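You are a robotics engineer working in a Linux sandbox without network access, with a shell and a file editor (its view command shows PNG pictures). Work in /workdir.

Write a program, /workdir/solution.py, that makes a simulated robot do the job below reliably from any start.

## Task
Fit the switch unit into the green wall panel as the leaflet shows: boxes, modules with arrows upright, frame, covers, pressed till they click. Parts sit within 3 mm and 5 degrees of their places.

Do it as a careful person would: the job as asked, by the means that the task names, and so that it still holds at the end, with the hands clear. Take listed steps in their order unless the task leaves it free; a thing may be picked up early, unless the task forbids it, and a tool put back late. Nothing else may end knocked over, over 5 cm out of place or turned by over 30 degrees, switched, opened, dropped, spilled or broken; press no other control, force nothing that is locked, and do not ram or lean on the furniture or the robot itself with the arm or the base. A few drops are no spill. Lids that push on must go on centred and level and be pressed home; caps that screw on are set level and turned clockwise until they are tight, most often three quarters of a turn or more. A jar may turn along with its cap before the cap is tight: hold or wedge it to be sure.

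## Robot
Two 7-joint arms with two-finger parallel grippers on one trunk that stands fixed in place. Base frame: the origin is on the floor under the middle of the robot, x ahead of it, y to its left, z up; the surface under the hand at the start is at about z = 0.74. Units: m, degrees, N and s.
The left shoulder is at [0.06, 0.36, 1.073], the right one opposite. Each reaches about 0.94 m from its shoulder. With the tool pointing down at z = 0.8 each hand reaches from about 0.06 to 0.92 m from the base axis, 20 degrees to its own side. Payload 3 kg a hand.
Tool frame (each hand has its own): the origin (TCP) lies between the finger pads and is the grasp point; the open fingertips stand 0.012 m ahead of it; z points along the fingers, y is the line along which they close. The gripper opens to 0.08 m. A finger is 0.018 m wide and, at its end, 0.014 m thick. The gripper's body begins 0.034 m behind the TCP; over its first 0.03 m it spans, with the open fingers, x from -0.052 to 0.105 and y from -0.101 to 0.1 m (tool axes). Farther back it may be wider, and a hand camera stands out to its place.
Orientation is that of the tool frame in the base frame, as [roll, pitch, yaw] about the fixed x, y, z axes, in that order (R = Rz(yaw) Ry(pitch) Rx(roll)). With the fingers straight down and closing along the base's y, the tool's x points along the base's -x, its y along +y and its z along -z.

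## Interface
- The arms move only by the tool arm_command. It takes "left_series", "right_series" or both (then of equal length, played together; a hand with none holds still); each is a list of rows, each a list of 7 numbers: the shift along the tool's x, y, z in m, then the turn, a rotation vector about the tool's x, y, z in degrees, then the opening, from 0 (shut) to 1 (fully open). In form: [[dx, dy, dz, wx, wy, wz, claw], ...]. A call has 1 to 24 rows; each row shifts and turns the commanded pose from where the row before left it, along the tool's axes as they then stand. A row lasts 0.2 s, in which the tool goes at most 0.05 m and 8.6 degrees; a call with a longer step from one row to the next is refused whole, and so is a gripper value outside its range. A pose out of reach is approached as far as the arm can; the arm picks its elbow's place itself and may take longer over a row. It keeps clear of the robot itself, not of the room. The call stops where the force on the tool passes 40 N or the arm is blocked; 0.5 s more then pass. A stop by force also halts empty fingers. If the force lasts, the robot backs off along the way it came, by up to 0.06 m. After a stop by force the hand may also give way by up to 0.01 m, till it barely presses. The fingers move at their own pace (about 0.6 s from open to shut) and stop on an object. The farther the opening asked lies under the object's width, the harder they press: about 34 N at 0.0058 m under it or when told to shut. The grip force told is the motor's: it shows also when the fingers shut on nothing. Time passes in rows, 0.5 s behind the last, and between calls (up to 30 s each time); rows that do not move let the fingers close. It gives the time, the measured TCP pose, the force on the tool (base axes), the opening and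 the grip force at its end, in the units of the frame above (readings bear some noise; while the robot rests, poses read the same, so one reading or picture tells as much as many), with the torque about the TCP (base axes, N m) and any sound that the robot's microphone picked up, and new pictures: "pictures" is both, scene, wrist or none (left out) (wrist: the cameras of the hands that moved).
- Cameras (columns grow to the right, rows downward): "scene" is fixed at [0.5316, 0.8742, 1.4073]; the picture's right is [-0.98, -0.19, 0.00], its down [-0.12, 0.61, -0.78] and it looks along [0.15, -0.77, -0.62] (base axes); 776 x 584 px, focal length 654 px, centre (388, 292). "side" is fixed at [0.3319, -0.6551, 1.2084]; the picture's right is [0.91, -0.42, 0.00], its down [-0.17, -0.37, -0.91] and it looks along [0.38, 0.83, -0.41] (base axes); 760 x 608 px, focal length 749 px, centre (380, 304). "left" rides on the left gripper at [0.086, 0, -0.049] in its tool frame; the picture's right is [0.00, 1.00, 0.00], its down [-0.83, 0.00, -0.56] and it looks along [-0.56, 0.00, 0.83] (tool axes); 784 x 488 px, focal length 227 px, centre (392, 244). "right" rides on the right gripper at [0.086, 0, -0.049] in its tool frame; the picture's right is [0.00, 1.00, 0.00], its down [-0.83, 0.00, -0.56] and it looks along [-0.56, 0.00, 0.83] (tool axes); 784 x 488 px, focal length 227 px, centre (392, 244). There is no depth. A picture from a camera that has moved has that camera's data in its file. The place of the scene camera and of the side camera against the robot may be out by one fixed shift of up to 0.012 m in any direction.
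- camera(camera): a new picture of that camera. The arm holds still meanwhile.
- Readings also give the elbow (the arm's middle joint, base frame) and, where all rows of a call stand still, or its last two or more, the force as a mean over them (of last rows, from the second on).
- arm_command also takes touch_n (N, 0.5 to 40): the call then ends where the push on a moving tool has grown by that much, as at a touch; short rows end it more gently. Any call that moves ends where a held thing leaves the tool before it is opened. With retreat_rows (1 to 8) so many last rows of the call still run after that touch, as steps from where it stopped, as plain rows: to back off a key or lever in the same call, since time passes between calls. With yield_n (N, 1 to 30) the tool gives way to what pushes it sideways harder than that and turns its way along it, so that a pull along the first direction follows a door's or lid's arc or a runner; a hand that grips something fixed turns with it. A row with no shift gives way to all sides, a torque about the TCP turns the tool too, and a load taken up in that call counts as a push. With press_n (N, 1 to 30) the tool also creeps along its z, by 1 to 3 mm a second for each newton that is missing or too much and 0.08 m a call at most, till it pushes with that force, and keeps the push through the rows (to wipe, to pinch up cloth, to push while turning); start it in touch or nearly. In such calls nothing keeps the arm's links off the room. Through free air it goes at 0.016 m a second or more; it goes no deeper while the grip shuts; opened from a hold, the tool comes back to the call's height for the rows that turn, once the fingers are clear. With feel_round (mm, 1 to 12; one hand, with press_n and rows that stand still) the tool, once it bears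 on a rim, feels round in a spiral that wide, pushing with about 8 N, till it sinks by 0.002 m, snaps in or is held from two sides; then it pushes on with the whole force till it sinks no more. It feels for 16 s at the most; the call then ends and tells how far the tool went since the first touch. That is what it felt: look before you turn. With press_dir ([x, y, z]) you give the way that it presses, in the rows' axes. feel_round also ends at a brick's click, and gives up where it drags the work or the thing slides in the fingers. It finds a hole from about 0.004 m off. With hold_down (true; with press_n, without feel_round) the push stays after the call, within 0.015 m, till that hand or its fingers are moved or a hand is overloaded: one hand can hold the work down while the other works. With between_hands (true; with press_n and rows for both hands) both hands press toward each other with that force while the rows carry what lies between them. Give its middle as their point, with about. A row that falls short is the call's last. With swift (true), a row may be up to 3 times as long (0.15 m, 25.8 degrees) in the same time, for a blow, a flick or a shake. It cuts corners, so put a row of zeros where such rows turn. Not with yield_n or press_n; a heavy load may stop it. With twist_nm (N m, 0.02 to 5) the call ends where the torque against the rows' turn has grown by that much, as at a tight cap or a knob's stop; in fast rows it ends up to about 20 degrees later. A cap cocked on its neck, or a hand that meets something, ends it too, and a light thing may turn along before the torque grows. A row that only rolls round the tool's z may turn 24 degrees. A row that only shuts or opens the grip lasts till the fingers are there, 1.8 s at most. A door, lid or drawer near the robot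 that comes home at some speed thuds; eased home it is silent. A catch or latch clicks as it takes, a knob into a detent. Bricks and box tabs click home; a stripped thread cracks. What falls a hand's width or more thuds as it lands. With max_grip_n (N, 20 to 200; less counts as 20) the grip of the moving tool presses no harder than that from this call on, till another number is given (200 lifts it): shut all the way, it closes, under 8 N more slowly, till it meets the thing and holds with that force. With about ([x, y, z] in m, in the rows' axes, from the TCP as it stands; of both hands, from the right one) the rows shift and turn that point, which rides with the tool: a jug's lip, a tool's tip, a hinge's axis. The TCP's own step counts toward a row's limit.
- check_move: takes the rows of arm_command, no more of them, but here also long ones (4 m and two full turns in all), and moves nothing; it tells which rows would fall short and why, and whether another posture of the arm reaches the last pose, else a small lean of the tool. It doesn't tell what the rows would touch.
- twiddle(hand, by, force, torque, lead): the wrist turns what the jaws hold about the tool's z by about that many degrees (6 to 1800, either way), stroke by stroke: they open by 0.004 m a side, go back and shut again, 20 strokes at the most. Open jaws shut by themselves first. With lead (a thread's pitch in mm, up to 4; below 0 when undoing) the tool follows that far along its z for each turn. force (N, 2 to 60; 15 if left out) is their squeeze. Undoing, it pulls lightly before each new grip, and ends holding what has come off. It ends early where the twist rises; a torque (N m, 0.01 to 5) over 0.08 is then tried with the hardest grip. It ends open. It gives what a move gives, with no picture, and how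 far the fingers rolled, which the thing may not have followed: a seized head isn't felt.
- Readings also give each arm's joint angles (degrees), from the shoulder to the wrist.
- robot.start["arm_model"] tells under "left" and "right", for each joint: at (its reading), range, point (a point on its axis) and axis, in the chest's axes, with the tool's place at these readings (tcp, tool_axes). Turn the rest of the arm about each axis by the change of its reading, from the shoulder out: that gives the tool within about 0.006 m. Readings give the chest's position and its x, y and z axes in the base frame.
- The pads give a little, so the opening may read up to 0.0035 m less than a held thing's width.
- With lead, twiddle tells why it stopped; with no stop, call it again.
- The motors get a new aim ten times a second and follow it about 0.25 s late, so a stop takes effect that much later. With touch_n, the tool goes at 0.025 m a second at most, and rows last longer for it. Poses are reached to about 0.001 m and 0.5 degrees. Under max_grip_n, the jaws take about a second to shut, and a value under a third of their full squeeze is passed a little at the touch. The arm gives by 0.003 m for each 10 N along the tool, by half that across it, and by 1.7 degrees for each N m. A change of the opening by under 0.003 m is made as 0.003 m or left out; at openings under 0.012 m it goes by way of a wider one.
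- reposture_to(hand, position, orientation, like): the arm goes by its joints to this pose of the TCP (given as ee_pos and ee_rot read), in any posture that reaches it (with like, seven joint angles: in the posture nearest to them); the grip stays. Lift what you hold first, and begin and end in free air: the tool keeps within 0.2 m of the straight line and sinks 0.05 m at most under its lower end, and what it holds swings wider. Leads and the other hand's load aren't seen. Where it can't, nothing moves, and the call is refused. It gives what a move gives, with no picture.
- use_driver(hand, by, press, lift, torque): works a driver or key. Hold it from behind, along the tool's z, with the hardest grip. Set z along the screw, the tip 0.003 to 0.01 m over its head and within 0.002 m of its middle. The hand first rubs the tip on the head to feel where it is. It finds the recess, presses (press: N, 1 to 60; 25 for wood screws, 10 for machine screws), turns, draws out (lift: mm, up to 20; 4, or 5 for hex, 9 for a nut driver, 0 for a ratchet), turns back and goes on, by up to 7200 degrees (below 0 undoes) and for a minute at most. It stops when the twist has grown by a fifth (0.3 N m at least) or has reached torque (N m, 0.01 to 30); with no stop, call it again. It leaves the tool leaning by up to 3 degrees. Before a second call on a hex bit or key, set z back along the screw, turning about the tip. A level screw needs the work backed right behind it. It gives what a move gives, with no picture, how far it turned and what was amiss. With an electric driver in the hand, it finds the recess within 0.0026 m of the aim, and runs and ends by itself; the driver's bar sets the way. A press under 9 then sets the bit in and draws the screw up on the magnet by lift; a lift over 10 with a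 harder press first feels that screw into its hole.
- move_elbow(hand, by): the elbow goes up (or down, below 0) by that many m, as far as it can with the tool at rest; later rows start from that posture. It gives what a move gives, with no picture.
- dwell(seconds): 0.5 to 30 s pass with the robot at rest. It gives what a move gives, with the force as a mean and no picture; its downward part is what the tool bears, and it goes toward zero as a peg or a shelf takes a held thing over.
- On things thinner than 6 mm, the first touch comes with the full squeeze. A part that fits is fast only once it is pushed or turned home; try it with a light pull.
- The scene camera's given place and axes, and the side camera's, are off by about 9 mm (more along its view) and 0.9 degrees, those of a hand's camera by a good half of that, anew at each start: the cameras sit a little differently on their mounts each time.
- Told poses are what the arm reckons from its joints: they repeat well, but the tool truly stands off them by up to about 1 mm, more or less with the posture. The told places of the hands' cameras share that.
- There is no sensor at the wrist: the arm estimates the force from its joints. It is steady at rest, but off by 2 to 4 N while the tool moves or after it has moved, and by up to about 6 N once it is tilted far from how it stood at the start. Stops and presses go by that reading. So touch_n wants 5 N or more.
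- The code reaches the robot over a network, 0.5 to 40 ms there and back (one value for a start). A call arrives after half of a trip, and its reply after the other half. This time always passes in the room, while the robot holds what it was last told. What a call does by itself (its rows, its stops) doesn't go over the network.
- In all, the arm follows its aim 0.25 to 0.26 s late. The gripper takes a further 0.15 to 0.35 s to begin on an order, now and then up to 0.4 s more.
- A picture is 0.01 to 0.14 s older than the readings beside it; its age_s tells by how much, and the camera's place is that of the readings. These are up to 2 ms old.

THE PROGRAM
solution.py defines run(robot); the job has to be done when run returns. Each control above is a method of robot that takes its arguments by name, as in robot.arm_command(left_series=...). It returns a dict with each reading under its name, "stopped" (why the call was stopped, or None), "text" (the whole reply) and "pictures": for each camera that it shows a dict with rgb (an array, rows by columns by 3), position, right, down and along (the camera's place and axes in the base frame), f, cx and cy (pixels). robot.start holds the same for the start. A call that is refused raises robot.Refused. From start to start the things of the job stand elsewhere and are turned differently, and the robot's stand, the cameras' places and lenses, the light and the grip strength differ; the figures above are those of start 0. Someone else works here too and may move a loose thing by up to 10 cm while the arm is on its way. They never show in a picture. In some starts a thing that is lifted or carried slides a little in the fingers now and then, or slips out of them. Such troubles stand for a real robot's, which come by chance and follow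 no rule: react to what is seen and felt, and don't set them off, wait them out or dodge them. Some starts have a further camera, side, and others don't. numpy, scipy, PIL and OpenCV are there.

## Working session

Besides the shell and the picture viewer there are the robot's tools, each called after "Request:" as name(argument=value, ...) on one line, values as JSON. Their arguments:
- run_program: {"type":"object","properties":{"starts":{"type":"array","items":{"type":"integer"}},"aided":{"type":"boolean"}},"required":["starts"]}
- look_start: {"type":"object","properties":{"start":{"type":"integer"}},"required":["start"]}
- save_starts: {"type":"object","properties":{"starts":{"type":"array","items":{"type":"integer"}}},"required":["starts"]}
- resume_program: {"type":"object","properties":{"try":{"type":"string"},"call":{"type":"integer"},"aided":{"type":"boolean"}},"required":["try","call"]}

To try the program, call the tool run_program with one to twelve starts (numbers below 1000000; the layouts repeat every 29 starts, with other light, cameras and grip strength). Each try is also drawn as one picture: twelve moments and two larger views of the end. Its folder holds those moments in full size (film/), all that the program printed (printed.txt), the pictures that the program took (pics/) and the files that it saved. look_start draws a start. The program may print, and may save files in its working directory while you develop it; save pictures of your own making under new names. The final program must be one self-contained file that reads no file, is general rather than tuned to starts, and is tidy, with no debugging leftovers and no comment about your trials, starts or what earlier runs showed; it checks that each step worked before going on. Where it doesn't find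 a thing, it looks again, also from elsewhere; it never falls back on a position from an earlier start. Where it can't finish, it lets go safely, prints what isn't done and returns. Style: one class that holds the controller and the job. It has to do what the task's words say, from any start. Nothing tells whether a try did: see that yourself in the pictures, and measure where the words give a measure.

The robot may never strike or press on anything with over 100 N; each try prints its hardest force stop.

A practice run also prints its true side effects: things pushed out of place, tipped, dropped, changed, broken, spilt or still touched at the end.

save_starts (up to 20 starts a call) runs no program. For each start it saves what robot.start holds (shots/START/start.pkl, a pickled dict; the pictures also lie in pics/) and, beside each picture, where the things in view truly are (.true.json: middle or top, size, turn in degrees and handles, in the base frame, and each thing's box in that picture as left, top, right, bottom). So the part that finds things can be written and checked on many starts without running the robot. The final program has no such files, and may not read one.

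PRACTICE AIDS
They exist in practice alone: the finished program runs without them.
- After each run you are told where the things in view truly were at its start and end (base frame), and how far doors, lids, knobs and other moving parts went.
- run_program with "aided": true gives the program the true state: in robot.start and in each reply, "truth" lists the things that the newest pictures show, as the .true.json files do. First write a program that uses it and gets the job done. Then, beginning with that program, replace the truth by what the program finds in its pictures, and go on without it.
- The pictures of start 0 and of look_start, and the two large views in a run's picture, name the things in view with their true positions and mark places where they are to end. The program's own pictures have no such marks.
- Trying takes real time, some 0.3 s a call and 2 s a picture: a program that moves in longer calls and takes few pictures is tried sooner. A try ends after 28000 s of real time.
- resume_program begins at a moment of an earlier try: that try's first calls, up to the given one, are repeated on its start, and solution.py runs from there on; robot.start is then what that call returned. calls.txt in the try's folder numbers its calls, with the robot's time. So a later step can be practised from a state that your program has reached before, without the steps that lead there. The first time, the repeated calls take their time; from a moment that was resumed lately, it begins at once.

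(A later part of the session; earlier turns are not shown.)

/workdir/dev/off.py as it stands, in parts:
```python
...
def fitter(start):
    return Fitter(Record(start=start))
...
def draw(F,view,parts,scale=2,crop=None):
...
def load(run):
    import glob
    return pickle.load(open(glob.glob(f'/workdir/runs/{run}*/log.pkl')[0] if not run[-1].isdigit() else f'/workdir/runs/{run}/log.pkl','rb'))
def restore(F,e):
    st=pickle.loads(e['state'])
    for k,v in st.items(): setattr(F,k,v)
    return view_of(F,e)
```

```bash
cd /workdir; cat src/3_vision.py src/4_survey.py
```

```text
    # ------------------------------------------------------------ pictures

    def keep_view(self, hand, picture):
        """Store a hand's picture with the pose it was taken from and its colours relative to the wood."""
        rgb = np.asarray(picture["rgb"], np.float32)
        logs = np.log(cv2.GaussianBlur(rgb, (0, 0), 0.7) + 4)
        tone = np.dstack([logs[..., 0] - logs[..., 1], logs[..., 2] - logs[..., 1], logs[..., 1]])
        some = tone[::4, ::4].reshape(-1, 3)
        warm = some[(abs(some[:, 0] - 0.22) < 0.16) & (abs(some[:, 1] + 0.42) < 0.2) & (some[:, 2] > 4)]
        if len(warm) > 2000 or hand not in self.wood:
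            self.wood[hand] = np.median(warm, axis=0) if len(warm) else np.array([0.21, -0.38, 4.9])
        self.view = Record(hand=hand, tool=self.tool(hand), opening=self.opening(hand), held=self.held,
                           image=np.log(rgb + 40), tone=(tone - self.wood[hand]).astype(np.float32), maps=None,
                           f=picture["f"], centre=np.array([picture["cx"], picture["cy"]]) - 0.5)
        return self.view

    def eye(self, view):
        return view.tool @ self.mount[view.hand]

    def project(self, view, points):
        """Pixels of points in the base frame, and whether each lies in the picture."""
        local = apply(inv(self.eye(view)), points)
        pixels = local[..., :2] / np.maximum(local[..., 2:], 1.0) * view.f + view.centre
        inside = (local[..., 2] > 15) & ((pixels > 4) & (pixels < np.array(view.image.shape[1::-1]) - 5)).all(-1)
        return pixels, inside

    @staticmethod
    def sample(image, pixels, method=cv2.INTER_LINEAR):
        flat = pixels.reshape(-1, 2).clip(-9, 9999).astype(np.float32)
        block = np.resize(flat, (len(flat) // 1000 + 1, 1000, 2))
        values = cv2.remap(image, block, None, method, borderMode=cv2.BORDER_REPLICATE)
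        return values.reshape(-1, image.shape[2])[:len(flat)].reshape(*pixels.shape[:-1], image.shape[2])

    def tones(self, view, points):
        """Redness, blueness and brightness (logarithms, against the wood) at points in the base frame."""
        return np.moveaxis(self.sample(view.tone, self.project(view, points)[0]), -1, 0)

    @staticmethod
    def in_hand(view):
        """The solids of the hand that a picture shows, in the base frame."""
        solids = [cuboid((-40, -110, -110), (45, 110, -31))]
        for side in (1, -1):
            for inner, outer, back, front in ((-1, 15, -14, 13.5), (1, 29, -40, -6)):
                ys = sorted(side * (view.opening / 2 + offset) for offset in (inner, outer))
                solids.append(cuboid((-11, ys[0], back), (11.5, ys[1], front)))
        return move_solids(view.tool, solids)

    def seen(self, view, points, solids=()):
        return self.project(view, points)[1] & ~hidden(points, self.eye(view)[:3, 3], [*solids, *self.in_hand(view)])

    def visible_edges(self, view, model, pose, others):
        solids = [*move_solids(pose, model.solids), *others]
        return model.edges[self.seen(view, apply(pose, model.edges[:, :3]), solids)]

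    def normals(self, view, edges, poses):
        """Pixels of edge samples, the picture's direction across each edge, and whether they are in view."""
        pixels, inside = self.project(view, apply(poses, edges[:, :3]))
        along = self.project(view, apply(poses, edges[:, :3] + 0.1 * edges[:, 3:]))[0] - pixels
        along /= norm(along, axis=-1, keepdims=True) + 1e-9
        return pixels, along[..., ::-1] * (1, -1), inside

    def trace(self, view, edges, pose, reach):
        """For each edge sample: its normal, the signed way in pixels to the picture's edge, and that edge's weight."""
        pixels, normal, inside = self.normals(view, edges, pose)
        steps = np.arange(-reach - 1, reach + 1.1, 0.5)
        line = pixels[:, None] + steps[:, None] * normal[:, None]
        beside = normal[:, None, ::-1] * (0.8, -0.8)
        profile = self.sample(view.image, np.array([line - beside, line, line + beside]), cv2.INTER_CUBIC).mean(0)
        change = np.exp(profile[:, 3:]) - np.exp(profile[:, :-3])
        change /= np.exp(profile).mean((1, 2))[:, None, None]
        grey = change.mean(-1, keepdims=True)
        slope, steps = norm(grey + 2 * (change - grey), axis=-1), steps[:-3] + 0.75
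        before, here, after = slope[:, :-2], slope[:, 1:-1], slope[:, 2:]
        merit = ((here >= before) & (here > after)) * np.sqrt(here) * np.exp(-(steps[1:-1] / reach) ** 2)
        rows, best = np.arange(len(edges)), merit.argmax(1)
        a, b, c = before[rows, best], here[rows, best], after[rows, best]
        way = steps[1:-1][best] + 0.25 * np.clip((a - c) / np.minimum(a - 2 * b + c, -1e-6), -2, 2)
        return normal, way, (merit[rows, best] > 0) * inside * np.clip((b - 0.04) / 0.12, 0, 1)

    def rates(self, view, pose, points, normal):
        """How many pixels each sample moves across its edge per unit twist of the pose that carries it."""
        to_eye = inv(self.eye(view)) @ pose
        local = apply(to_eye, points)
        push = np.c_[normal, -(normal * local[:, :2]).sum(1) / local[:, 2]] * view.f / local[:, 2:]
        own = push @ to_eye[:3, :3]
        return np.c_[own, np.radians(np.cross(points, own))], -np.c_[push, np.radians(np.cross(local, push))]

    def fit(self, views, model, pose, spread=FREE, reaches=(5, 4, 3, 2, 2, 1.5), others=(), calibrate=False):
        """Draw a model's edges onto those of the pictures; optionally adjust the camera's mount as well."""
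        hand, first = views[0].hand, pose
        stiffness = 1 / np.r_[spread, [20, 20, 20, 3, 3, 3] if calibrate else [1e-6] * 6] ** 2
        for number, reach in enumerate(reaches):
            if number % 3 == 0:
                shown = [self.visible_edges(view, model, pose, others) for view in views]
            rows, ways, weights = [np.zeros((0, 12))], [np.zeros(0)], [np.zeros(0)]
            for view, edges in zip(views, shown):
                if len(edges):
                    normal, way, weight = self.trace(view, edges, pose, reach)
                    rows.append(np.hstack(self.rates(view, pose, edges[:, :3], normal)))
                    ways.append(way)
                    weights.append(weight)
            rows, ways, weights = np.vstack(rows), np.concatenate(ways), np.concatenate(weights)
            offset, step = np.r_[untwist(inv(first) @ pose), untwist(inv(CAMERA) @ self.mount[hand])], np.zeros(12)
            offset[6:] *= calibrate
            for scale in (1.0, 0.4, 0.25):
                trusted = rows.T * weights / (1 + ((ways - rows @ step) / (scale * reach)) ** 2)
                step = np.linalg.solve(trusted @ rows + np.diag(stiffness), trusted @ ways - stiffness * offset)
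            pose = pose @ twist(step[:6])
            if calibrate:
                self.mount[hand] = self.mount[hand] @ twist(step[6:])
        return pose

    def match(self, view, model, pose, others=()):
        """The share of a model's visible edges that the picture shows where they should be."""
        edges = self.visible_edges(view, model, pose, others)
        if len(edges) < 0.2 * len(model.edges):
            return 0.0
        _, way, weight = self.trace(view, edges, pose, 2)
        return float(np.mean(weight * np.exp(-(way / 0.9) ** 2)))

    def maps(self, view):
        """A picture's edge directions (as doubled angles), and the patches that have each family's colours."""
        if view.maps is None:
            grey = view.image.mean(-1, keepdims=True)
            image = cv2.GaussianBlur(grey + 2 * (view.image - grey), (0, 0), 0.8)
            dx, dy = cv2.Sobel(image, -1, 1, 0, scale=1 / 8), cv2.Sobel(image, -1, 0, 1, scale=1 / 8)
            xx, xy, yy = (dx * dx).sum(-1), (dx * dy).sum(-1), (dy * dy).sum(-1)
            view.maps = {"edges": cv2.GaussianBlur(np.dstack([xx - yy, 2 * xy]) / (xx + yy + 0.004)[..., None], (0, 0), 1.3)}
            red, blue, light = np.moveaxis(view.tone, -1, 0)
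            green = (red < -0.2) & (blue < 0.2) & (blue > -0.1) & (light > -0.5)
            azure, scarlet = blue - red > 0.85, (red > 0.3) & (blue > -0.15)
            plain = (red < -0.06) & (blue > 0.15) & ~green & ~azure
            masks = {"panel": green, "box": red > 0.3, "module": plain | azure | scarlet, "frame": plain, "cover": plain,
                     "leaflet": (red < 0) & (blue > 0.08)}
            for family, mask in masks.items():
                view.maps[family] = cv2.GaussianBlur(mask.astype(np.float32), (0, 0), 0.8)[..., None]
        return view.maps

    def fill(self, view, model, poses, others=()):
        """For poses close together: the share of a part's colour on its face, and just outside its outline."""
        middle = poses[len(poses) // 2]
        points, eye = apply(middle, model.field), self.eye(view)[:3, 3]
        shown = self.seen(view, points, others)
        outside = ~hidden(1.6 * points - 0.6 * eye, eye, move_solids(middle, model.solids))[shown]
        within = gaps(model.field[shown] - (0, 0, 0.5), model.solids) < 0
        values = self.sample(self.maps(view)[model.family], self.project(view, apply(poses, model.field[shown]))[0])[..., 0]
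        return values @ within / max(within.sum(), 1), values @ outside / max(outside.sum(), 1)

    def search(self, view, model, guesses, offsets, others=()):
        """The likeliest of some guessed poses, each tried at many offsets."""
        best = (-np.inf, guesses[0])
        for guess in guesses:
            edges = self.visible_edges(view, model, guess, others)
            if len(edges):
                poses = np.repeat(guess[None], len(offsets), axis=0)
                poses[:, :3, 3] += offsets @ guess[:3, :3].T
                pixels, normal, inside = self.normals(view, edges[::len(edges) // 60 + 1], poses)
                doubled = np.stack([normal[..., 0] ** 2 - normal[..., 1] ** 2, 2 * normal[..., 0] * normal[..., 1]], -1)
                contrast = ((self.sample(self.maps(view)["edges"], pixels) * doubled).sum(-1) * inside).mean(-1)
                within, outside = self.fill(view, model, poses, others)
                merit = contrast + within - 0.5 * outside
                best = max(best, (merit.max(), poses[merit.argmax()]), key=lambda item: item[0])
        return best[1]

    def score(self, view, model, pose, others=()):
        within, outside = self.fill(view, model, pose[None], others)
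        return self.match(view, model, pose, others) * min(within[0] / 0.8, 1) ** 2 * (1 - 0.6 * outside[0])

    # ------------------------------------------------------------ finding things

    def plan_view(self, view, family, z):
        """A family's colour mask laid flat on the level z around the camera, with the point of each cell."""
        x, y, height = self.eye(view)[:3, 3]
        radius = 1.7 * (height - z)
        span = np.arange(-radius, radius, CELL)
        points = np.dstack([*np.meshgrid(x + span, y + span, indexing="ij"), np.full((len(span),) * 2, z)])
        shown = self.seen(view, points.reshape(-1, 3)).reshape(points.shape[:2])
        shown &= norm(points[..., :2] - (x, y), axis=-1) < radius
        return points, self.sample(self.maps(view)[family], self.project(view, points)[0])[..., 0] * shown

    def blobs(self, view, family):
        """Points on the sight lines to patches that have the colour and size of a family of parts."""
        points, mask = self.plan_view(view, family, TABLE + 35)
        inner, outer = (cv2.GaussianBlur(mask, (0, 0), SHAPES[family].half[0] / CELL * share) for share in (0.6, 1.4))
        response = inner - outer
        peaks = (response == cv2.dilate(response, np.ones((9, 9)))) & (response > 0.1)
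        return points[peaks][np.argsort(-response[peaks])]

    def fit_blob(self, view, family, point):
        """The best pose of a part of the family near a sight line, and its score: first lying flat, then tilted."""
        models = [SHAPES[name] for name in SHAPES if name.endswith(" cover")] if family == "cover" else [SHAPES[family]]
        spins = {"box": [0], "frame": range(0, 180, 10)}.get(family, range(0, 90, 10))
        offsets = grid(range(-16, 17, 4), range(-80, 81, 5) if family == "frame" else range(-16, 17, 4), [0])
        floors, eye = [TABLE + 12 + 8 * (family == "frame"), TABLE], self.eye(view)[:3, 3]
        if clearance(point[None], self.solids_of(self.panel)) < 70:
            floors.append(self.panel.pose[2, 3] + 6)
        tilts = [] if family == "frame" else [(19 * np.cos(t), 19 * np.sin(t)) for t in np.radians(range(0, 360, 60))]
        best = (0.0, None)
        for tilt, floor in [*product([(0, 0)], floors), *product(tilts, [TABLE + 8])]:
            if best[0] > 0.76 or any(tilt) and best[0] < 0.25:
                break
            middle = eye + (point - eye) * (floor - 0.8 * models[0].low - eye[2]) / (point[2] - eye[2])
            guesses = [shift(*middle[:2], floor - models[0].low) @ turn(*tilt) @ turn(z=spin) for spin in spins]
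            rough = self.search(view, SHAPES[family], guesses, offsets)
            for model in models:
                guesses = [rough @ turn(z=spin) for spin in (-5, -2.5, 0, 2.5, 5)]
                pose = self.search(view, model, guesses, grid(range(-6, 7, 2), range(-6, 7, 2), [0]))
                pose = self.fit([view], model, pose, (10, 10, 5, 12, 12, 20) if any(tilt) else (10, 10, 2, 1, 1, 20), (4, 3, 2))
                pose = self.fit([view], model, pose, (10, 10, 10, 12, 12, 20), (3, 2, 1.5))
                best = max(best, (self.score(view, model, pose), pose), key=lambda item: item[0])
        return best

    def identify(self, view, family, pose):
        """Tell from its face which part of its family this is; returns it with an upright pose, or None."""
        def face(spin, xs, ys, z):
            return self.tones(view, apply(pose @ turn(z=spin), grid(xs, ys, [z])))

        def arrow(spin):
            lettering, blank = (face(spin, xs, np.r_[-15:-6, 7:16], 12)[2].mean() for xs in (range(-15, -10), range(11, 17)))
            return lettering + face(spin, [13, 14], [-1, 0, 1], 12)[2].mean() - 2 * blank

        def mark(spin):
            return np.sort(face(spin, range(-21, -12), range(-6, 7), 3)[0])[-25:].mean()

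        def holes(spin):
            def darkest(spin):
                return np.sort(face(spin, range(-3, 4), range(7, 13), 0.5)[2])[:6].mean()
            return (darkest(spin + 90) + darkest(spin + 270) - darkest(spin) - darkest(spin + 180)) / 2

        quarters, choices = range(0, 360, 90), [(family, 0, 0.0)]
        if family == "module":
            spin = max(quarters, key=arrow)
            red, blue, _ = np.median(face(spin, range(6, 16, 2), [-14, -11, 11, 14], 12), axis=1)
            name = "socket" if red > 0.2 else "dimmer" if blue - red > 0.6 else "switch"
            choices = [(name + " module", spin, 0.0)] * bool(arrow(spin) > 0.15)
        elif family == "cover":
            spin, across = max(quarters, key=mark), max((0, 90), key=holes)
            choices = [("knob cover", 0, 0.0), ("socket cover", across, np.clip(holes(across) - 0.15, -0.1, 0.15))]
            if mark(spin) - np.median([mark(other) for other in quarters]) > 0.2:
                choices = [("rocker cover", spin, 0.0)]
        parts = []
        for name, spin, bonus in choices:
            fitted = self.fit([view], SHAPES[name], pose @ turn(z=spin), (5, 5, 5, 8, 8, 8), (3, 2, 2, 1.5))
            parts.append((Record(name=name, pose=fitted, score=self.score(view, SHAPES[name], fitted)), bonus))
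        return max(parts, key=lambda item: item[0].score + item[1])[0] if parts else None

    def detect(self, view, families):
        """The loose parts of these families that a picture shows."""
        found, eye = [], self.eye(view)[:3, 3]
        behind = self.solids_of(self.leaflet) if self.leaflet else []
        for family in families:
            points = self.blobs(view, family)
            points = points[~hidden(points, eye, behind) & (abs(apply(inv(self.panel.pose), points)[:, :2]) < (340, 520)).all(1)]
            for point in points[:7]:
                score, pose = self.fit_blob(view, family, point)
                part = self.identify(view, family, pose) if score > 0.3 else None
                if part and part.score > 0.4 and -12 < part.pose[2, 3] + SHAPES[family].low - TABLE < 130:
                    if not any(norm(part.pose[:3, 3] - fixed.pose[:3, 3]) < 9 and family in fixed.name for fixed in self.fitted):
                        found.append(part)
        return found

    def solids_of(self, part):
        return move_solids(part.pose, SHAPES[part.name].solids)

    def fixed_solids(self):
        """The panel with what is fitted to it, and the leaflet."""
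        return [solid for part in [self.panel, self.leaflet, *self.fitted] if part for solid in self.solids_of(part)]

    def spot_panel(self, view):
        """The panel's pose from its green face, with its lettering toward -x; None if it is not in view."""
        model, top = SHAPES["panel"], TABLE + 76
        points, green = self.plan_view(view, "panel", top)
        mask = cv2.morphologyEx((green > 0.5).astype(np.uint8), cv2.MORPH_OPEN, np.ones((2, 2)))
        count, labels = cv2.connectedComponents(cv2.morphologyEx(mask, cv2.MORPH_CLOSE, np.ones((5, 5))))
        best, others = (0.45, None), [solid for part in self.fitted for solid in self.solids_of(part)]
        for label in range(1, count):
            if np.sum(labels == label) < 600:
                continue
            middle, size, yaw = cv2.minAreaRect(points[labels == label][:, :2].astype(np.float32))
            yaw = wrap(2 * (yaw + 90 * (size[0] > size[1]))) / 2
            sight = self.eye(view)[:3, 3] - (*middle, top)
            guesses = [shift(*(*middle, top) + sight * z / sight[2]) @ turn(z=yaw + spin)
                       for z, spin in product(range(-24, 25, 6), (-3, 0, 3))]
            pose = self.search(view, model, guesses, grid(range(-6, 7, 3), range(-48, 49, 4), [0]), others)
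            pose = self.fit([view], model, pose, (10, 10, 10, 2, 2, 5), others=others)
            best = max(best, (self.match(view, model, pose, others), pose), key=lambda item: item[0])
        if best[1] is None:
            return None
        strips = [apply(best[1], grid([x - 3, x, x + 3], range(-95, 96, 2), [0])) for x in (-48, 48)]
        ink = [np.mean(self.tones(view, strip)[2] < np.median(self.tones(view, strip)[2]) - 0.2) for strip in strips]
        return best[1] @ turn(z=180 * (ink[1] > ink[0] + 0.2))

    def gaze(self, hand, target, yaw, lean, distance):
        """Take a picture of a point from a stance, nearer to the shoulder if need be; None if there is no such pose."""
        pose = stance(yaw, lean)
        pose[:3, 3] = target - apply(pose @ CAMERA, np.array([[0, 0, distance]]))[0]
        inward = (self.shoulder(hand) - pose[:3, 3]) * (1, 1, 0)
        for way in range(0, 130, 15):
            nearer = shift(*way * inward / norm(inward)) @ pose
            if self.slack(hand, nearer) > 5 and self.free(hand, [nearer], 15):
                self.use(hand)
                self.travel(hand, nearer, look=True)
                return self.view
        return None

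    def find_panel(self, hand):
        """Find the panel from where the hand is, else from above the table."""
        pose = self.spot_panel(self.look(hand))
        for x, y in product((620, 480, 740), (0, 250, -250)):
            if pose is None and self.gaze(hand, np.array([x, y, TABLE]), 0, 10, 380):
                pose = self.spot_panel(self.view)
        if pose is None:
            raise Trouble("the panel was not found")
        self.panel = Record(name="panel", pose=pose)

    def calibrate(self, hand):
        """Find how a hand's camera sits on its mount from several views of the panel."""
        side, model = SIDE[hand], SHAPES["panel"]
        stances = [(0, -12, 330), (0, 22, 250), (40 * side, 12, 185), (-55 * side, 15, 185), (-120 * side, 10, 185)]
        for _ in range(3):
            self.find_panel(hand)
            middle, self.mount[hand] = self.panel.pose[:3, 3], CAMERA
            views = [view for how in stances if (view := self.gaze(hand, middle, *how))]
            seen = [(view, pose) for view in views if (pose := self.spot_panel(view)) is not None]
            if len(seen) < 4:
                continue
            self.mount[hand], pose = self.hand_eye(hand, seen)
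            pose = self.fit(views, model, pose, reaches=(6, 5, 4, 3, 2, 2, 1.5, 1.5), calibrate=True)
            if sorted(self.match(view, model, pose) for view in views)[-4] > 0.7:
                self.panel.pose = level(pose)
                return views
        raise Trouble(f"the {hand} camera could not be calibrated")

    def hand_eye(self, hand, seen):
        """A first mount and panel pose: the shift of the camera that makes all sightings of the panel agree."""
        rows = np.vstack([np.c_[-self.eye(view)[:3, :3], np.eye(3)] for view, _ in seen])
        solved = np.linalg.lstsq(np.r_[rows, 0.05 * np.eye(3, 6)], np.r_[np.ravel([pose[:3, 3] for _, pose in seen]), 0, 0, 0], rcond=None)[0]
        return self.mount[hand] @ shift(*solved[:3]), shift(*solved[3:]) @ turn(z=heading(seen[-1][1]))

    def find_leaflet(self, views):
        """Find the leaflet behind the panel, so that the hands can keep off it."""
        model, others, upright = SHAPES["leaflet"], self.solids_of(self.panel), (20, 20, 0.5, 0.1, 0.1, 10)
        middle = shift(*self.panel.pose[:2, 3], TABLE)
        for near in range(240, 440, 40):
            guesses = [shift(near + x, y) @ middle @ turn(z=yaw) for x, y, yaw in product((0, 20), (-130, 0, 130), range(-20, 21, 5))]
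            pose = self.search(views[0], model, guesses, grid([-7, 0, 7], range(-65, 66, 10), [0]), others)
            pose = self.fit(views[:1], model, pose, upright, (7, 5, 4), others)
            pose = self.fit(views, model, pose, upright, (7, 5, 4, 3, 2, 2), others)
            score = self.score(views[0], model, pose, others)
            if score > (self.leaflet.score if self.leaflet else 0.3):
                self.leaflet = Record(name="leaflet", pose=pose, score=score)

    def shows(self, view, part):
        """Whether a picture should show a part well enough to judge it."""
        sight, model = self.eye(view)[:3, 3] - part.pose[:3, 3], SHAPES[part.name]
        rim = apply(part.pose, rectangle(*model.half, model.high, step=20)[:, :3])
        return norm(sight) < 400 and angle(sight, part.pose[:3, 2]) < 58 and self.seen(view, rim, self.fixed_solids()).mean() > 0.7

    def note(self, found):
        """Add findings to the list of loose parts: the best at each place, and no more of a kind than the kit has."""
        wanted = Counter(name for name, _ in STEPS) - Counter(part.name for part in [*self.fitted, self.held] if part)
        found, self.loose = sorted(found + self.loose, key=lambda part: -part.score), []
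        for part in found:
            middle = part.pose[None, :3, 3]
            rivals = [other for other in self.loose if (abs(apply(inv(other.pose), middle)[0]) < np.r_[SHAPES[other.name].half, 20] + 8).all()]
            if wanted[part.name] and not rivals:
                wanted[part.name] -= 1
                self.loose.append(part)

    def review(self, views, families=()):
        """Check the known parts against new pictures, and search those for these families and for parts that have gone."""
        def judge(part):
            showing, model = [view for view in views if self.shows(view, part)], SHAPES[part.name]
            pose = self.fit(showing, model, part.pose, (5, 5, 5, 5, 5, 5)) if showing else part.pose
            scores = [self.score(view, model, pose) for view in showing] or [0.8 * part.score]
            return pose, (max(scores) + np.mean(scores)) / 2

        families = set(families)
        for part in self.loose:
            if part.score and any(self.shows(view, part) for view in views) and judge(part)[1] < 0.35:
                part.score = 0.0
                families.add(SHAPES[part.name].family)
        found = [part for view in views for part in self.detect(view, sorted(families))]
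        for part in found:
            part.pose, part.score = judge(part)
        self.note(found)

    def survey(self, hand, families, x=0.0, y=250.0):
        """Look at a stretch of the table beside the panel from both sides."""
        places = apply(self.panel.pose, np.array([[x + 15, y * SIDE[hand], -55], [x + 140, y * SIDE[hand], -55]]))
        self.grip(hand, 80)
        views = [self.gaze(hand, places[0], 0, 15, 260), self.gaze(hand, places[1], 180, 24, 225)]
        self.review([view for view in views if view], families)

    def locate(self, name):
        """The loose parts of a name, looked for in ever more places till there is one."""
        family = SHAPES[name].family
        tours = [(hand, x, y) for x, y in ((0, 250), (0, 0), (-130, 150), (0, 380), (30, 170))
                 for hand in sorted(HANDS, key=self.parked.get)]
        for hand, x, y in [*tours, (None, 0, 0)]:
            known = [part for part in self.loose if part.name == name and part.score > 0.42]
            if known:
                return known
            if hand:
                self.survey(hand, [family], x, y)
        raise Trouble(f"no {name} was found")
```

```bash
cd /workdir; cat src/5_plan.py src/6_job.py src/7_run.py
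```

```text
    # ------------------------------------------------------------ planning

    def obstacles(self, but=None):
        loose = [solid for part in self.loose if part is not but for solid in self.solids_of(part)]
        return self.fixed_solids() + self.bumps + loose

    def free(self, hand, poses, margin):
        """Whether the hand, with what it holds, keeps a margin from everything at these poses."""
        points = [BODY, fingers(self.opening(hand))]
        if self.held:
            model = SHAPES[self.held.name]
            xs, ys = (np.linspace(-half, half, int(half / 12) + 2) for half in model.half)
            points.append(apply(inv(self.held.grasp), grid(xs, ys, [model.low, 0])))
        points = apply(np.array(poses), np.vstack(points))
        return clearance(points, self.obstacles()) > margin and points[..., 2].min() > TABLE + 20 + margin

    def travel(self, hand, goal, look=False):
        """Go to a pose: up as far as the way needs, across and down."""
        start = self.aim[hand]
        for height, back in sorted(product(range(0, 330, 20), (0, 40, 90)), key=lambda way: way[0] + 2 * way[1]):
            floor = min(start[2, 3], goal[2, 3]) + height
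            ends = [shift(z=max(floor - pose[2, 3], 0)) @ pose for pose in (start, goal)]
            corners = [ends[0], *(shift(-back) @ end for end in ends if back), ends[1]]
            poses = [pose for a, b in zip(corners, corners[1:]) for pose in [a, *self.path(hand, a, b, 12)]]
            if self.free(hand, poses, 9) and min(self.slack(hand, pose) for pose in poses[1:]) > -3:
                return self.move(hand, *corners, goal, look=look)
        raise Trouble(f"the {hand} hand has no free way")

    def park(self, hand):
        if not self.parked[hand]:
            self.travel(hand, shift(PARK[0], PARK[1] * SIDE[hand], PARK[2]) @ DOWN)
            self.parked[hand] = True

    def use(self, hand):
        """Make room for a hand to work."""
        self.park(OTHER[hand])
        self.hand, self.parked[hand] = hand, False

    def room(self, pose, opening, solids):
        """The gap around the fingers at a pose, or around the hand's body less its margin, whichever is smaller."""
        body = apply(pose, BODY)
        return min(clearance(apply(pose, fingers(opening)), solids), clearance(body, solids) - 5, body[:, 2].min() - TABLE - 25)

    @staticmethod
    def grasps(model):
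        """The ways to hold a part: a key, the lean, and the tool's pose in the part's frame."""
        spins = {"box": model.turns, "frame": (0, 180)}.get(model.family, (0, 90, 180, 270))
        for spin, y, lean in product(spins, (-PITCH / 2, PITCH / 2) if model.family == "frame" else (0,), range(-30, 36, 5)):
            grasp = shift(y=y) @ stance(spin, lean)
            yield (spin, y), lean, shift(z=model.tip - (grasp @ lowest_edge(lean))[2, 3]) @ grasp

    @staticmethod
    def tip_height(grasp):
        return apply(grasp, grid([-9, 9], [0], [FINGERTIP]))[:, 2].min()

    def drop(self, model, grasp):
        """How far over its seat a part is when the fingers that hold it can go no lower."""
        return max(0.0, model.landing - model.seat - self.tip_height(grasp))

    def plans(self, part, seats):
        """The ways to pick a part up and bring it to one of the seats, easiest first.

        A tilted part may be taken a little askew, since the closing jaws turn it square.
        """
        model, options = SHAPES[part.name], []
        skews = (0, 7, -7) if angle(part.pose[:3, 2], UP) > 8 else (0,)
        for hand, (key, lean, grasp), skew in product(HANDS, self.grasps(model), skews):
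            take = shift(z=0.2 * abs(skew)) @ grasp @ turn(x=skew)
            hover = shift(z=model.high - model.tip + 22) @ take
            pick = part.pose @ take
            slack = min(self.slack(hand, pose) for pose in (pick, part.pose @ hover, shift(z=70) @ pick))
            for number, seat in enumerate(seats if slack > 2 else []):
                place = seat @ shift(z=self.drop(model, grasp) + 2) @ grasp
                spare = min(slack, self.slack(hand, place), self.slack(hand, shift(z=40) @ place))
                cost = abs(lean) + 4 * abs(skew) + 0.3 * angle(-pick[:3, 2], UP) + 0.6 * max(0, 25 - spare)
                cost += 0.02 * abs(self.roll(hand, pick) - self.roll(hand, place)) + 2 * self.parked[hand]
                if spare > 2:
                    options.append(Record(cost=cost + 14 * self.tried[part.name, hand, key], part=part, hand=hand, key=key,
                                          grasp=grasp, take=take, hover=hover, seat=number, place=place))
        solids, plans = self.obstacles(but=part), []
        for plan in sorted(options, key=lambda option: option.cost):
            if plans and plan.cost > plans[0].cost:
                break
            gap = self.approach(plan, solids)
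            if gap > 0.5 and self.room(plan.place, model.gapes[1], solids) > 0.5:
                plan.cost += 2.5 * max(0, 9 - gap)
                plans = sorted(plans + [plan], key=lambda option: option.cost)
        return plans

    def approach(self, plan, solids):
        """Choose how wide the fingers come down on a part; returns the gap that this leaves to other things."""
        poses = [plan.part.pose @ shift(z=z) @ plan.take for z in (0, 15, 30)]
        rooms = {gape: min(self.room(pose, gape, solids) for pose in poses) for gape in SHAPES[plan.part.name].gapes}
        plan.gape = max(rooms, key=lambda gape: min(rooms[gape], 4))
        return rooms[plan.gape]

    def seats(self, name, y):
        """The poses in which a part is home at a place along the panel."""
        return [self.panel.pose @ shift(0, y, SHAPES[name].seat) @ turn(z=spin) for spin in SHAPES[name].turns]

    def spots(self, name, but=None):
        """Poses on the free table in front of the panel where a part can be laid down."""
        model, solids = SHAPES[name], self.obstacles(but)
        for y, x in product((0, -110, 110, -220, 220), (-190, -240)):
            pose = shift(x, y, TABLE - model.low - self.panel.pose[2, 3]) @ self.panel.pose
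            if clearance(pose[None, :3, 3], solids) > max(model.half) + 45:
                yield from (pose @ turn(z=spin) for spin in range(0, 360, 45))

    # ------------------------------------------------------------ measuring at the panel

    def unit(self):
        """The panel and what is fitted to it as one model, with the edges that show from above."""
        parts = [(inv(self.panel.pose) @ part.pose, SHAPES[part.name]) for part in [self.panel, *self.fitted]]
        solids = [solid for pose, model in parts for solid in move_solids(pose, model.solids)]
        edges = np.vstack([move_edges(pose, model.edges) for pose, model in parts])
        return Record(edges=edges[~hidden(edges[:, :3], 1e5 * UP, solids)], solids=solids)

    def track_panel(self, view, others=()):
        """Measure the panel anew, for it stands loose; the fitted parts go with it."""
        model, pose, spread = self.unit(), level(self.panel.pose), (5, 5, 2, 0.5, 0.5, 3)
        pose = self.fit([view], model, pose, spread, (7, 5, 4, 3, 2, 1.5), others)
        if self.match(view, model, pose, others) < 0.5:
            pose = self.spot_panel(view)
            pose = pose if pose is None else self.fit([view], model, level(pose), spread, others=others)
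            if pose is None or self.match(view, model, pose, others) < 0.45:
                raise Trouble("the panel is not where it was")
        for part in self.fitted:
            part.pose = pose @ inv(self.panel.pose) @ part.pose
        self.panel.pose = pose

    def track_held(self, view):
        """Measure how the held part sits in the fingers, where it may have slid."""
        part, model = self.held, SHAPES[self.held.name]
        if not self.holding():
            raise Trouble(f"the {part.name} has slipped out of the fingers")
        best = (0.0, None)
        for x, z, pitch in sorted(product((0, 5, -5), (0, 5, 10, -5), (0, 10, -10)), key=norm):
            guess = view.tool @ shift(x, 0, z) @ turn(y=pitch) @ inv(part.grasp)
            pose = self.fit([view], model, guess, (3, 3, 3, 2, 2, 2), (12, 9, 6, 4, 3, 2, 2))
            best = max(best, (self.match(view, model, pose), pose), key=lambda item: item[0])
            if best[0] > 0.65:
                break
        if best[0] < 0.4:
            raise Trouble(f"the {part.name} sits oddly in the fingers")
        part.pose, part.grasp = best[1], inv(best[1]) @ view.tool

    def holding(self):
        return bool(self.held) and abs(self.opening(self.hand) + 1 - SHAPES[self.held.name].width) < 4

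    def in_seat(self, view, name, y):
        """The part as a picture shows it in its seat, perhaps still proud; None if it is not there."""
        model, others = SHAPES[name], self.fixed_solids()
        self.track_panel(view, move_solids(self.seats(name, y)[0], model.solids))
        best = (0.45, None)
        for seat, z in product(self.seats(name, y)[:1], (0, 1.5, 4, 8, 14)):
            pose = self.fit([view], model, seat @ shift(z=z), (2, 2, 2, 2, 2, 2), others=others)
            best = max(best, (self.match(view, model, pose, others) - 0.005 * z, pose), key=lambda item: item[0])
        if best[1] is None:
            return None
        part = Record(name=name, pose=best[1], offset=untwist(inv(self.seats(name, y)[0]) @ best[1]))
        centred = norm(part.offset[:2]) < 2.2 and norm(part.offset[3:]) < 4
        return part if centred and part.offset[2] < min(model.entry - 3, 20) else None

    # ------------------------------------------------------------ handling parts

    def choose(self, name, y):
        """The easiest plan for one of the loose parts of a name; if none reaches the seat, one to a free spot."""
        parts = self.locate(name)
        plans = [plan for part in parts for plan in self.plans(part, self.seats(name, y))]
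        for plan in plans:
            plan.spot = None
        if not plans:
            spots = [spot for spot in self.spots(name) if self.plans(Record(name=name, pose=spot), self.seats(name, y))]
            plans = [plan for part in parts for plan in self.plans(part, spots)]
            for plan in plans:
                plan.spot = spots[plan.seat]
        if not plans:
            parts[0].score, self.bumps = 0.0, []
            raise Trouble(f"there is no way to take the {name}")
        return min(plans, key=lambda plan: plan.cost)

    def confirm(self, part):
        """Measure a part from close by; returns whether it lies about as it was known."""
        view, model, known = self.view, SHAPES[part.name], part.pose
        pose = self.fit([view], model, known, (8, 8, 4, 5, 5, 8), (14, 10, 7, 5, 3, 2))
        seen = self.identify(view, model.family, pose)
        if seen and seen.score > 0.5:
            part.name, part.pose, part.score = seen.name, seen.pose, seen.score + 0.2
            turned = min(model.turns, key=lambda spin: norm(untwist(inv(known) @ seen.pose @ turn(z=spin))[3:]))
            change = untwist(inv(known) @ seen.pose @ turn(z=turned))
            if SHAPES[seen.name] is model and norm(change[:3]) < 12 and norm(change[3:]) < 10:
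                part.pose = seen.pose @ turn(z=turned)
                self.review([view])
                return True
            self.note([])
        else:
            part.score = 0.0
            self.review([view], [model.family])
        return False

    def fetch(self, name, y):
        """Pick a part up; returns the plan that it was taken by."""
        for _ in range(5):
            plan = self.choose(name, y)
            hand, part = plan.hand, plan.part
            self.use(hand)
            self.grip(hand, plan.gape)
            self.travel(hand, part.pose @ plan.hover, look=True)
            if self.confirm(part) and self.approach(plan, self.obstacles(but=part)) > 0:
                break
        else:
            raise Trouble(f"the {name} was not where it seemed to be")
        self.tried[name, hand, plan.key] += 1
        self.grip(hand, plan.gape)
        self.move(hand, self.toward(hand, part.pose @ shift(z=-16) @ plan.hover), step=8)
        if self.feel(hand, part.pose @ plan.take) > 3.5:
            raise Trouble(f"the fingers met something beside the {name}")
        self.grip(hand, 0)
        self.held = Record(name=name, grasp=plan.grasp)
        self.loose = [other for other in self.loose if other is not part]
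        if not self.holding():
            raise Trouble(f"the fingers missed the {name}")
        self.tried[name, hand, plan.key] -= 1
        self.rise(hand, 20)
        return plan

    def align(self, y, number, height):
        """Bring the held part exactly over its seat, by pictures that show both."""
        hand, part = self.hand, self.held
        for _ in range(4):
            self.track_held(self.view)
            self.track_panel(self.view, self.solids_of(part))
            goal = self.seats(part.name, y)[number] @ shift(z=height)
            miss = untwist(inv(goal) @ part.pose)
            if self.slack(hand, goal @ part.grasp) < -2 or norm(miss[:2]) > 25:
                raise Trouble(f"the {part.name} can't be brought over its seat as it is held")
            exact = norm(miss[:2]) < 0.8 and abs(miss[2]) < 3 and norm(miss[3:]) < 0.8
            self.move(hand, self.toward(hand, goal @ part.grasp), step=4, look=not exact)
            if exact:
                return

    def insert(self, plan, y):
        """Carry the held part to its seat and lower it in as far as the fingers allow."""
        hand, part, model = self.hand, self.held, SHAPES[self.held.name]
        for attempt in range(4):
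            above = self.seats(part.name, y)[plan.seat] @ shift(z=model.entry + 16) @ part.grasp
            if attempt:
                self.move(hand, above, step=10, look=True)
            else:
                self.travel(hand, above, look=True)
            self.align(y, plan.seat, model.entry + 4)
            seat = self.seats(part.name, y)[plan.seat]
            if model.family == "module":
                if self.feel(hand, seat @ shift(z=5) @ part.grasp) > 2:
                    continue
                self.look(hand)
                self.align(y, plan.seat, 5)
                seat = self.seats(part.name, y)[plan.seat]
            if self.feel(hand, seat @ shift(z=self.drop(model, part.grasp) - 1.5) @ part.grasp) < 4 or self.clicked:
                return
        raise Trouble(f"the {part.name} does not go into its seat")

    def release(self, hand):
        """Let go and take a picture from above."""
        model, self.held = SHAPES[self.held.name], None
        self.grip(hand, model.gapes[1])
        self.rise(hand, 45, look=True)

    def lay_down(self, spot):
        hand, part = self.hand, self.held
        self.travel(hand, spot @ shift(z=45) @ part.grasp)
        self.feel(hand, spot @ shift(z=-6) @ part.grasp)
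        self.release(hand)
        self.note([Record(name=part.name, pose=spot, score=0.6)])

    def press(self, part, limit, y=0.0):
        """Press on a part with the fingertips: astride a box's or a frame's opening, else on its middle."""
        hand, model = self.hand, SHAPES[part.name]
        opening, top = {"box": (58, 0), "frame": (0, 0), "module": (0, 12)}.get(model.family, (0, model.high))
        yaw = 90 * round(wrap(heading(self.aim[hand]) - heading(part.pose)) / 90)
        for spin, lean in sorted(product((0, 90, -90, 180), range(-30, 36, 5)), key=lambda way: abs(way[0]) / 12 + abs(way[1])):
            pose = stance(heading(part.pose) + yaw + spin, lean)
            pose[:3, 3] = apply(part.pose, np.array([[0, y, top]]))[0] - (pose @ lowest_edge(lean))[:3, 3]
            if self.slack(hand, pose) > 8 and self.room(shift(z=4) @ pose, opening, self.obstacles()) > 0:
                break
        else:
            raise Trouble(f"the {part.name} is out of reach")
        self.grip(hand, opening)
        self.move(hand, shift(z=25) @ pose, shift(z=6) @ pose, step=15)
        self.feel(hand, shift(z=-12 - max(part.offset[2], 0)) @ pose)
        self.push(hand, limit)
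        self.rise(hand, 45, look=True)

    # ------------------------------------------------------------ the job

    def bring(self, name, y):
        """Put a part into its seat; a module is pressed home from the hold."""
        plan = self.fetch(name, y)
        if plan.spot is not None:
            self.lay_down(plan.spot)
            plan = self.fetch(name, y)
        if plan.spot is not None:
            raise Trouble(f"the {name} can't be brought to its seat")
        self.clicked = False
        self.insert(plan, y)
        if SHAPES[name].family == "module":
            self.push(self.hand, PRESS)
            self.rise(self.hand, 0)
        self.release(self.hand)

    def finish(self, name, y):
        """Press the part in the newest picture till it clicks; the frame has no catch and only has to lie flat."""
        for attempt in range(4):
            part = self.in_seat(self.view, name, y)
            if part is None:
                raise Trouble(f"the {name} is not in its seat")
            flat = part.offset[2] < 1.2 and norm(part.offset[3:5]) < 1.0
            if (flat if name == "frame" else self.clicked and part.offset[2] < 2.5) or attempt == 3:
                break
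            if name == "frame":
                self.press(part, 12, PITCH / 2 * np.sign(part.offset[3]))
            else:
                self.clicked = False
                self.press(part, PRESS + attempt)
        if attempt == 3 and not (self.clicked and flat):
            if part.offset[2] > 2.5:
                raise Trouble(f"the {name} stands proud")
            print(f"Not confirmed: the {name} is in its seat, but it did not click or lie flat.")
        part.pose = self.seats(name, y)[0] @ shift(*part.offset[:2]) @ turn(z=part.offset[5])
        self.fitted.append(part)
        self.note([])

    def recover(self):
        """Get the hand free after a trouble: lay down what it holds, or else let go, and rise."""
        hand = self.hand
        if self.holding():
            try:
                self.rise(hand, 30)
                spots = [spot for spot in self.spots(self.held.name) if self.slack(hand, spot @ self.held.grasp) > 10]
                if spots:
                    return self.lay_down(min(spots[:8], key=lambda spot: abs(self.roll(hand, spot @ self.held.grasp))))
            except Trouble:
                pass
            self.feel(hand, shift(z=TABLE - self.tool(hand)[2, 3]) @ self.tool(hand))
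        self.held = None
        self.grip(hand, min(80, max(self.opening(hand) + 8, self.claw[hand])))
        self.rise(hand, 50)

    def fit_part(self, name, y):
        for attempt in range(7):
            try:
                if attempt:
                    self.recover()
                    self.grip(self.hand, 80)
                    self.gaze(self.hand, self.seats(name, y)[0][:3, 3], 0, 15, 190)
                    seated = self.in_seat(self.view, name, y)
                    self.review([self.view], [] if seated else [SHAPES[name].family])
                if not (attempt and seated):
                    self.bring(name, y)
                return self.finish(name, y)
            except Trouble as trouble:
                print(f"Trying again: {trouble}.")
        raise Trouble(f"the {name} could not be fitted")

    def work(self):
        try:
            for hand in HANDS[::-1]:
                self.find_leaflet(self.calibrate(hand))
                self.survey(hand, ["box", "module", "cover", "frame"])
            for name, y in STEPS:
                self.fit_part(name, y)
        except (Trouble, self.robot.Refused) as trouble:
            left = ", ".join(name for name, _ in STEPS[len(self.fitted):])
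            print(f"Stopped: {trouble}. Not fitted: {left}.")
            self.recover()
        self.park(self.hand)


def run(robot):
    Fitter(robot).work()
```

```bash
cd /workdir; cat dev/tracer.py dev/off.py dev/build.py; ls runs/010_start2 runs/010_start2/pics | head -150 | tr '\n' ' '
```

```text
"""dev only: prints what the fitter does"""
import numpy as np, functools, time
from sol import *
from wrap import Spy
np.set_printoptions(precision=2,suppress=True,linewidth=200)
def short(a): return ' '.join('%.2f'%x for x in a)
def instrument(F,spy,verbose=True):
    def hook(name,after):
        f=getattr(F,name)
        def g(*a,**k):
            old=spy.tag; spy.tag=name if name in('calibrate','survey','fetch','insert','release','press','lay_down') else old
            try: r=f(*a,**k)
            finally: spy.tag=old
            after(r,*a); return r
        setattr(F,name,g)
    P=lambda *a: print('[%d %.0fs]'%(spy.n,F.reply['time']),*a)
    hook('calibrate',lambda r,h:P('cal',h,short(untwist(inv(CAMERA)@F.mount[h])),'| panel',short(untwist(F.panel.pose)),len(r)))
    hook('find_leaflet',lambda r,v:P('leaflet',F.leaflet and (short(untwist(F.leaflet.pose)),round(F.leaflet.score,2))))
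    hook('survey',lambda r,*a:P('survey',a,[f'{p.name} {p.score:.2f} {p.pose[0,3]:.0f},{p.pose[1,3]:.0f},{p.pose[2,3]:.0f} y{heading(p.pose):.0f} t{angle(p.pose[:3,2],UP):.0f}' for p in F.loose]))
    hook('choose',lambda r,n,y:P('PLAN',n,y,r.hand,r.key,'lean %.0f cost %.0f'%(angle(-r.grasp[:3,2],UP),r.cost),'gape',r.gape,'spot' if r.spot is not None else ''))
    hook('confirm',lambda r,p:P(' confirm',r,p.name,'%.2f'%p.score,short(p.pose[:3,3]),'yaw %.1f tilt %.1f'%(heading(p.pose),angle(p.pose[:3,2],UP))))
    hook('fetch',lambda r,*a:P(' fetched op',F.opening(F.hand)))
    def held(r,v):
        F._m=F.match(v,SHAPES[F.held.name],F.held.pose)
    hook('track_held',held)
    def tp(r,v,o=()):
        if F.held:
            d=untwist(inv(F.panel.pose)@F.held.pose); P('   held m%.2f'%F._m,'in tool',short(untwist(inv(F.held.grasp))[:3]),'| on panel',short(d),'| panel m%.2f'%F.match(v,F.unit(),F.panel.pose,o),short(untwist(F.panel.pose)))
    hook('track_panel',tp)
    hook('feel',lambda r,h,g:P('   feel miss %.1f'%r,short(F.tool(h)[:3,3]-g[:3,3]),'F',F.force(h)))
    hook('push',lambda r,h,l:P('   push',F.clicked,'F',F.force(h),'z %.1f'%F.tool(h)[2,3]))
    hook('in_seat',lambda r,v,n,y:P('  seat',n,r and (short(r.offset),round(F.match(v,SHAPES[n],r.pose,F.fixed_solids()),2))))
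    for n in ('insert','release','press','lay_down'): hook(n,lambda r,*a:None)
def run(robot):
    import io,contextlib,sys
    spy=Spy(robot); F=Fitter(spy); spy.fitter=F; instrument(F,spy)
    out=open('trace.txt','w',buffering=1)
    try:
        with contextlib.redirect_stdout(out): F.work()
    finally:
        spy.save()
        for l in open('trace.txt'):
            if not l.startswith(('[','  ')): print(l,end='')
import sys,pickle,json,time; sys.path.insert(0,'/workdir/dev')
import build
import numpy as np, cv2
from sol import *
np.set_printoptions(precision=2,suppress=True,linewidth=170)
NAMES={'grey triple frame':'frame','orange cavity box':'box','black switch module':'switch module','blue dimmer module':'dimmer module','red socket module':'socket module','green wall panel':'panel'}
def fitter(start):
    return Fitter(Record(start=start))
def view_of(F,e):
    F.reply=e['read']; return F.keep_view(e['hand'],e['pic'])
def truths(T):
    out=[]
    for t in T or []:
        n=NAMES.get(t['name'],t['name'])
        out.append(Record(name=n,c=1000*np.array(t['centre']),yaw=wrap(t['yaw']+90),tilt=t['tilt'],z=1000*np.array(t['foot_top_z'])))
    return out
def middle(p):
    m=SHAPES[p.name]; return apply(p.pose,np.array([[0,0,(m.low+m.high)/2]]))[0]
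def draw(F,view,parts,scale=2,crop=None):
    im=(np.exp(view.image)-40).clip(0,255).astype(np.uint8)[...,::-1]
    im=cv2.resize(im,None,fx=scale,fy=scale,interpolation=cv2.INTER_CUBIC)
    for p in parts:
        e=F.visible_edges(view,SHAPES[p.name],p.pose,[s for q in parts if q is not p for s in F.solids_of(q)])
        if len(e):
            for u in F.project(view,apply(p.pose,e[:,:3]))[0]:
                cv2.circle(im,tuple(np.round(((u+.5)*scale-.5)*8).astype(int).tolist()),8,(255,0,255),-1,cv2.LINE_AA,3)
    if crop: im=im[crop[1]*scale:crop[3]*scale,crop[0]*scale:crop[2]*scale]
    return im
def load(run):
    import glob
    return pickle.load(open(glob.glob(f'/workdir/runs/{run}*/log.pkl')[0] if not run[-1].isdigit() else f'/workdir/runs/{run}/log.pkl','rb'))
def restore(F,e):
    st=pickle.loads(e['state'])
    for k,v in st.items(): setattr(F,k,v)
    return view_of(F,e)
import glob,sys
src=''.join(open(f).read() for f in sorted(glob.glob('/workdir/src/[0-9]*.py')))
open('/workdir/dev/sol.py','w').write(src)
runs/010_start2: calls.txt film film.png log.pkl pics printed.txt solution.py trace.txt  runs/010_start2/pics: 000_left.json 000_left.png 000_right.json 000_right.png 000_scene.json 000_scene.png 000_side.json 000_side.png 001_right.json 001_right.png 003_right.json 003_right.png 005_right.json 005_right.png 006_right.json 006_right.png 007_right.json 007_right.png 009_right.json 009_right.png 010_right.json 010_right.png 014_right.json 014_right.png 015_left.json 015_left.png 020_left.json 020_left.png 021_left.json 021_left.png 023_left.json 023_left.png 024_left.json 024_left.png 026_left.json 026_left.png 027_left.json 027_left.png 031_left.json 031_left.png 032_left.json 032_left.png 039_left.json 039_left.png 040_left.json 040_left.png 045_left.json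 045_left.png 054_left.json 054_left.png 056_left.json 056_left.png 062_left.json 062_left.png 064_left.json 064_left.png 068_left.json 068_left.png 077_left.json 077_left.png 080_left.json 080_left.png 086_left.json 086_left.png 087_left.json 087_left.png 091_left.json 091_left.png 100_left.json 100_left.png 104_right.json 104_right.png 110_right.json 110_right.png 111_right.json 111_right.png 112_right.json 112_right.png 113_right.json 113_right.png 114_right.json 114_right.png 116_right.json 116_right.png 118_right.json 118_right.png 127_right.json 127_right.png 129_right.json 129_right.png 135_right.json 135_right.png 136_right.json 136_right.png 140_right.json 140_right.png 141_right.json 141_right.png 151_right.json 151_right.png 154_right.json 154_right.png 159_right.json 159_right.png 160_right.json 160_right.png 161_right.json 161_right.png 165_right.json 165_right.png 173_right.json 173_right.png 175_right.json 175_right.png 181_right.json 181_right.png 187_right.json 187_right.png 190_right.json 190_right.png 196_right.json 196_right.png 197_right.json 197_right.png 201_right.json 201_right.png 206_left.json 206_left.png 211_left.json 211_left.png 212_left.json 212_left.png 216_left.json 216_left.png 217_left.json 217_left.png 220_left.json 220_left.png 221_left.json 
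```

```bash
cd /workdir; cat dev/wrap.py; cat > dev/t11.py <<'E'
from off import *
L=load('010_start2')
print(type(L), L.keys() if isinstance(L,dict) else len(L))
E
cd dev; python3 t11.py
```

```text
"""dev only: logs every call of a program"""
import pickle, numpy as np, traceback, time
class Spy:
    def __init__(s,robot):
        s.robot=robot; s.start=robot.start; s.Refused=robot.Refused; s.log=[]; s.n=0; s.tag=''; s.fitter=None; s.last=robot.start; s.truth=robot.start.get('truth')
    def __getattr__(s,name):
        f=getattr(s.robot,name)
        def call(*a,**k):
            r=f(*a,**k); s.n+=1; s.last=r
            if r.get('pictures') and r.get('truth'): s.truth=r['truth']
            for h,p in (r.get('pictures') or {}).items():
                F=s.fitter
                s.log.append(dict(tag=s.tag,call=s.n,hand=h,pic=p,truth=r.get('truth'),read={k:v for k,v in r.items() if k not in('pictures','truth')},
                    state=pickle.dumps(dict(mount=F.mount,panel=F.panel,leaflet=F.leaflet,held=strip(F.held),fitted=[strip(p) for p in F.fitted],loose=[strip(p) for p in F.loose]))))
            if r.get('stopped') or 'heard' in r['text']: print('      call',s.n,'t',r.get('time'),'|',(r.get('stopped') or '')[:110],[l for l in r['text'].split('\n') if 'heard' in l])
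            return r
        return call
    def save(s): pickle.dump(s.log,open('log.pkl','wb'))
def strip(p):
    return None if p is None else type(p)(**{k:v for k,v in vars(p).items() if k!='views'})
<class 'list'> 107
```

```bash
cd /workdir/dev; cat > t11.py <<'E'
from off import *
L=load('010_start2')
st=pickle.load(open('../shots/2/start.pkl','rb'))
F=fitter(st)
ims=[]
for e in L:
    if e['call'] in (216,218,232,286,240,294):
        v=restore(F,e)
        parts=[F.panel,*F.fitted]
        im=draw(F,v,parts,2,(150,100,640,488))
        cv2.putText(im,str(e['call']),(10,30),0,1,(0,0,255),2); ims.append(im)
print(len(ims))
cv2.imwrite('/tmp/a.png',np.vstack([np.hstack(ims[:2]),np.hstack(ims[2:4])]))
cv2.imwrite('/tmp/b.png',np.hstack(ims[4:6]))
E
python3 t11.py
```

```text
6
```

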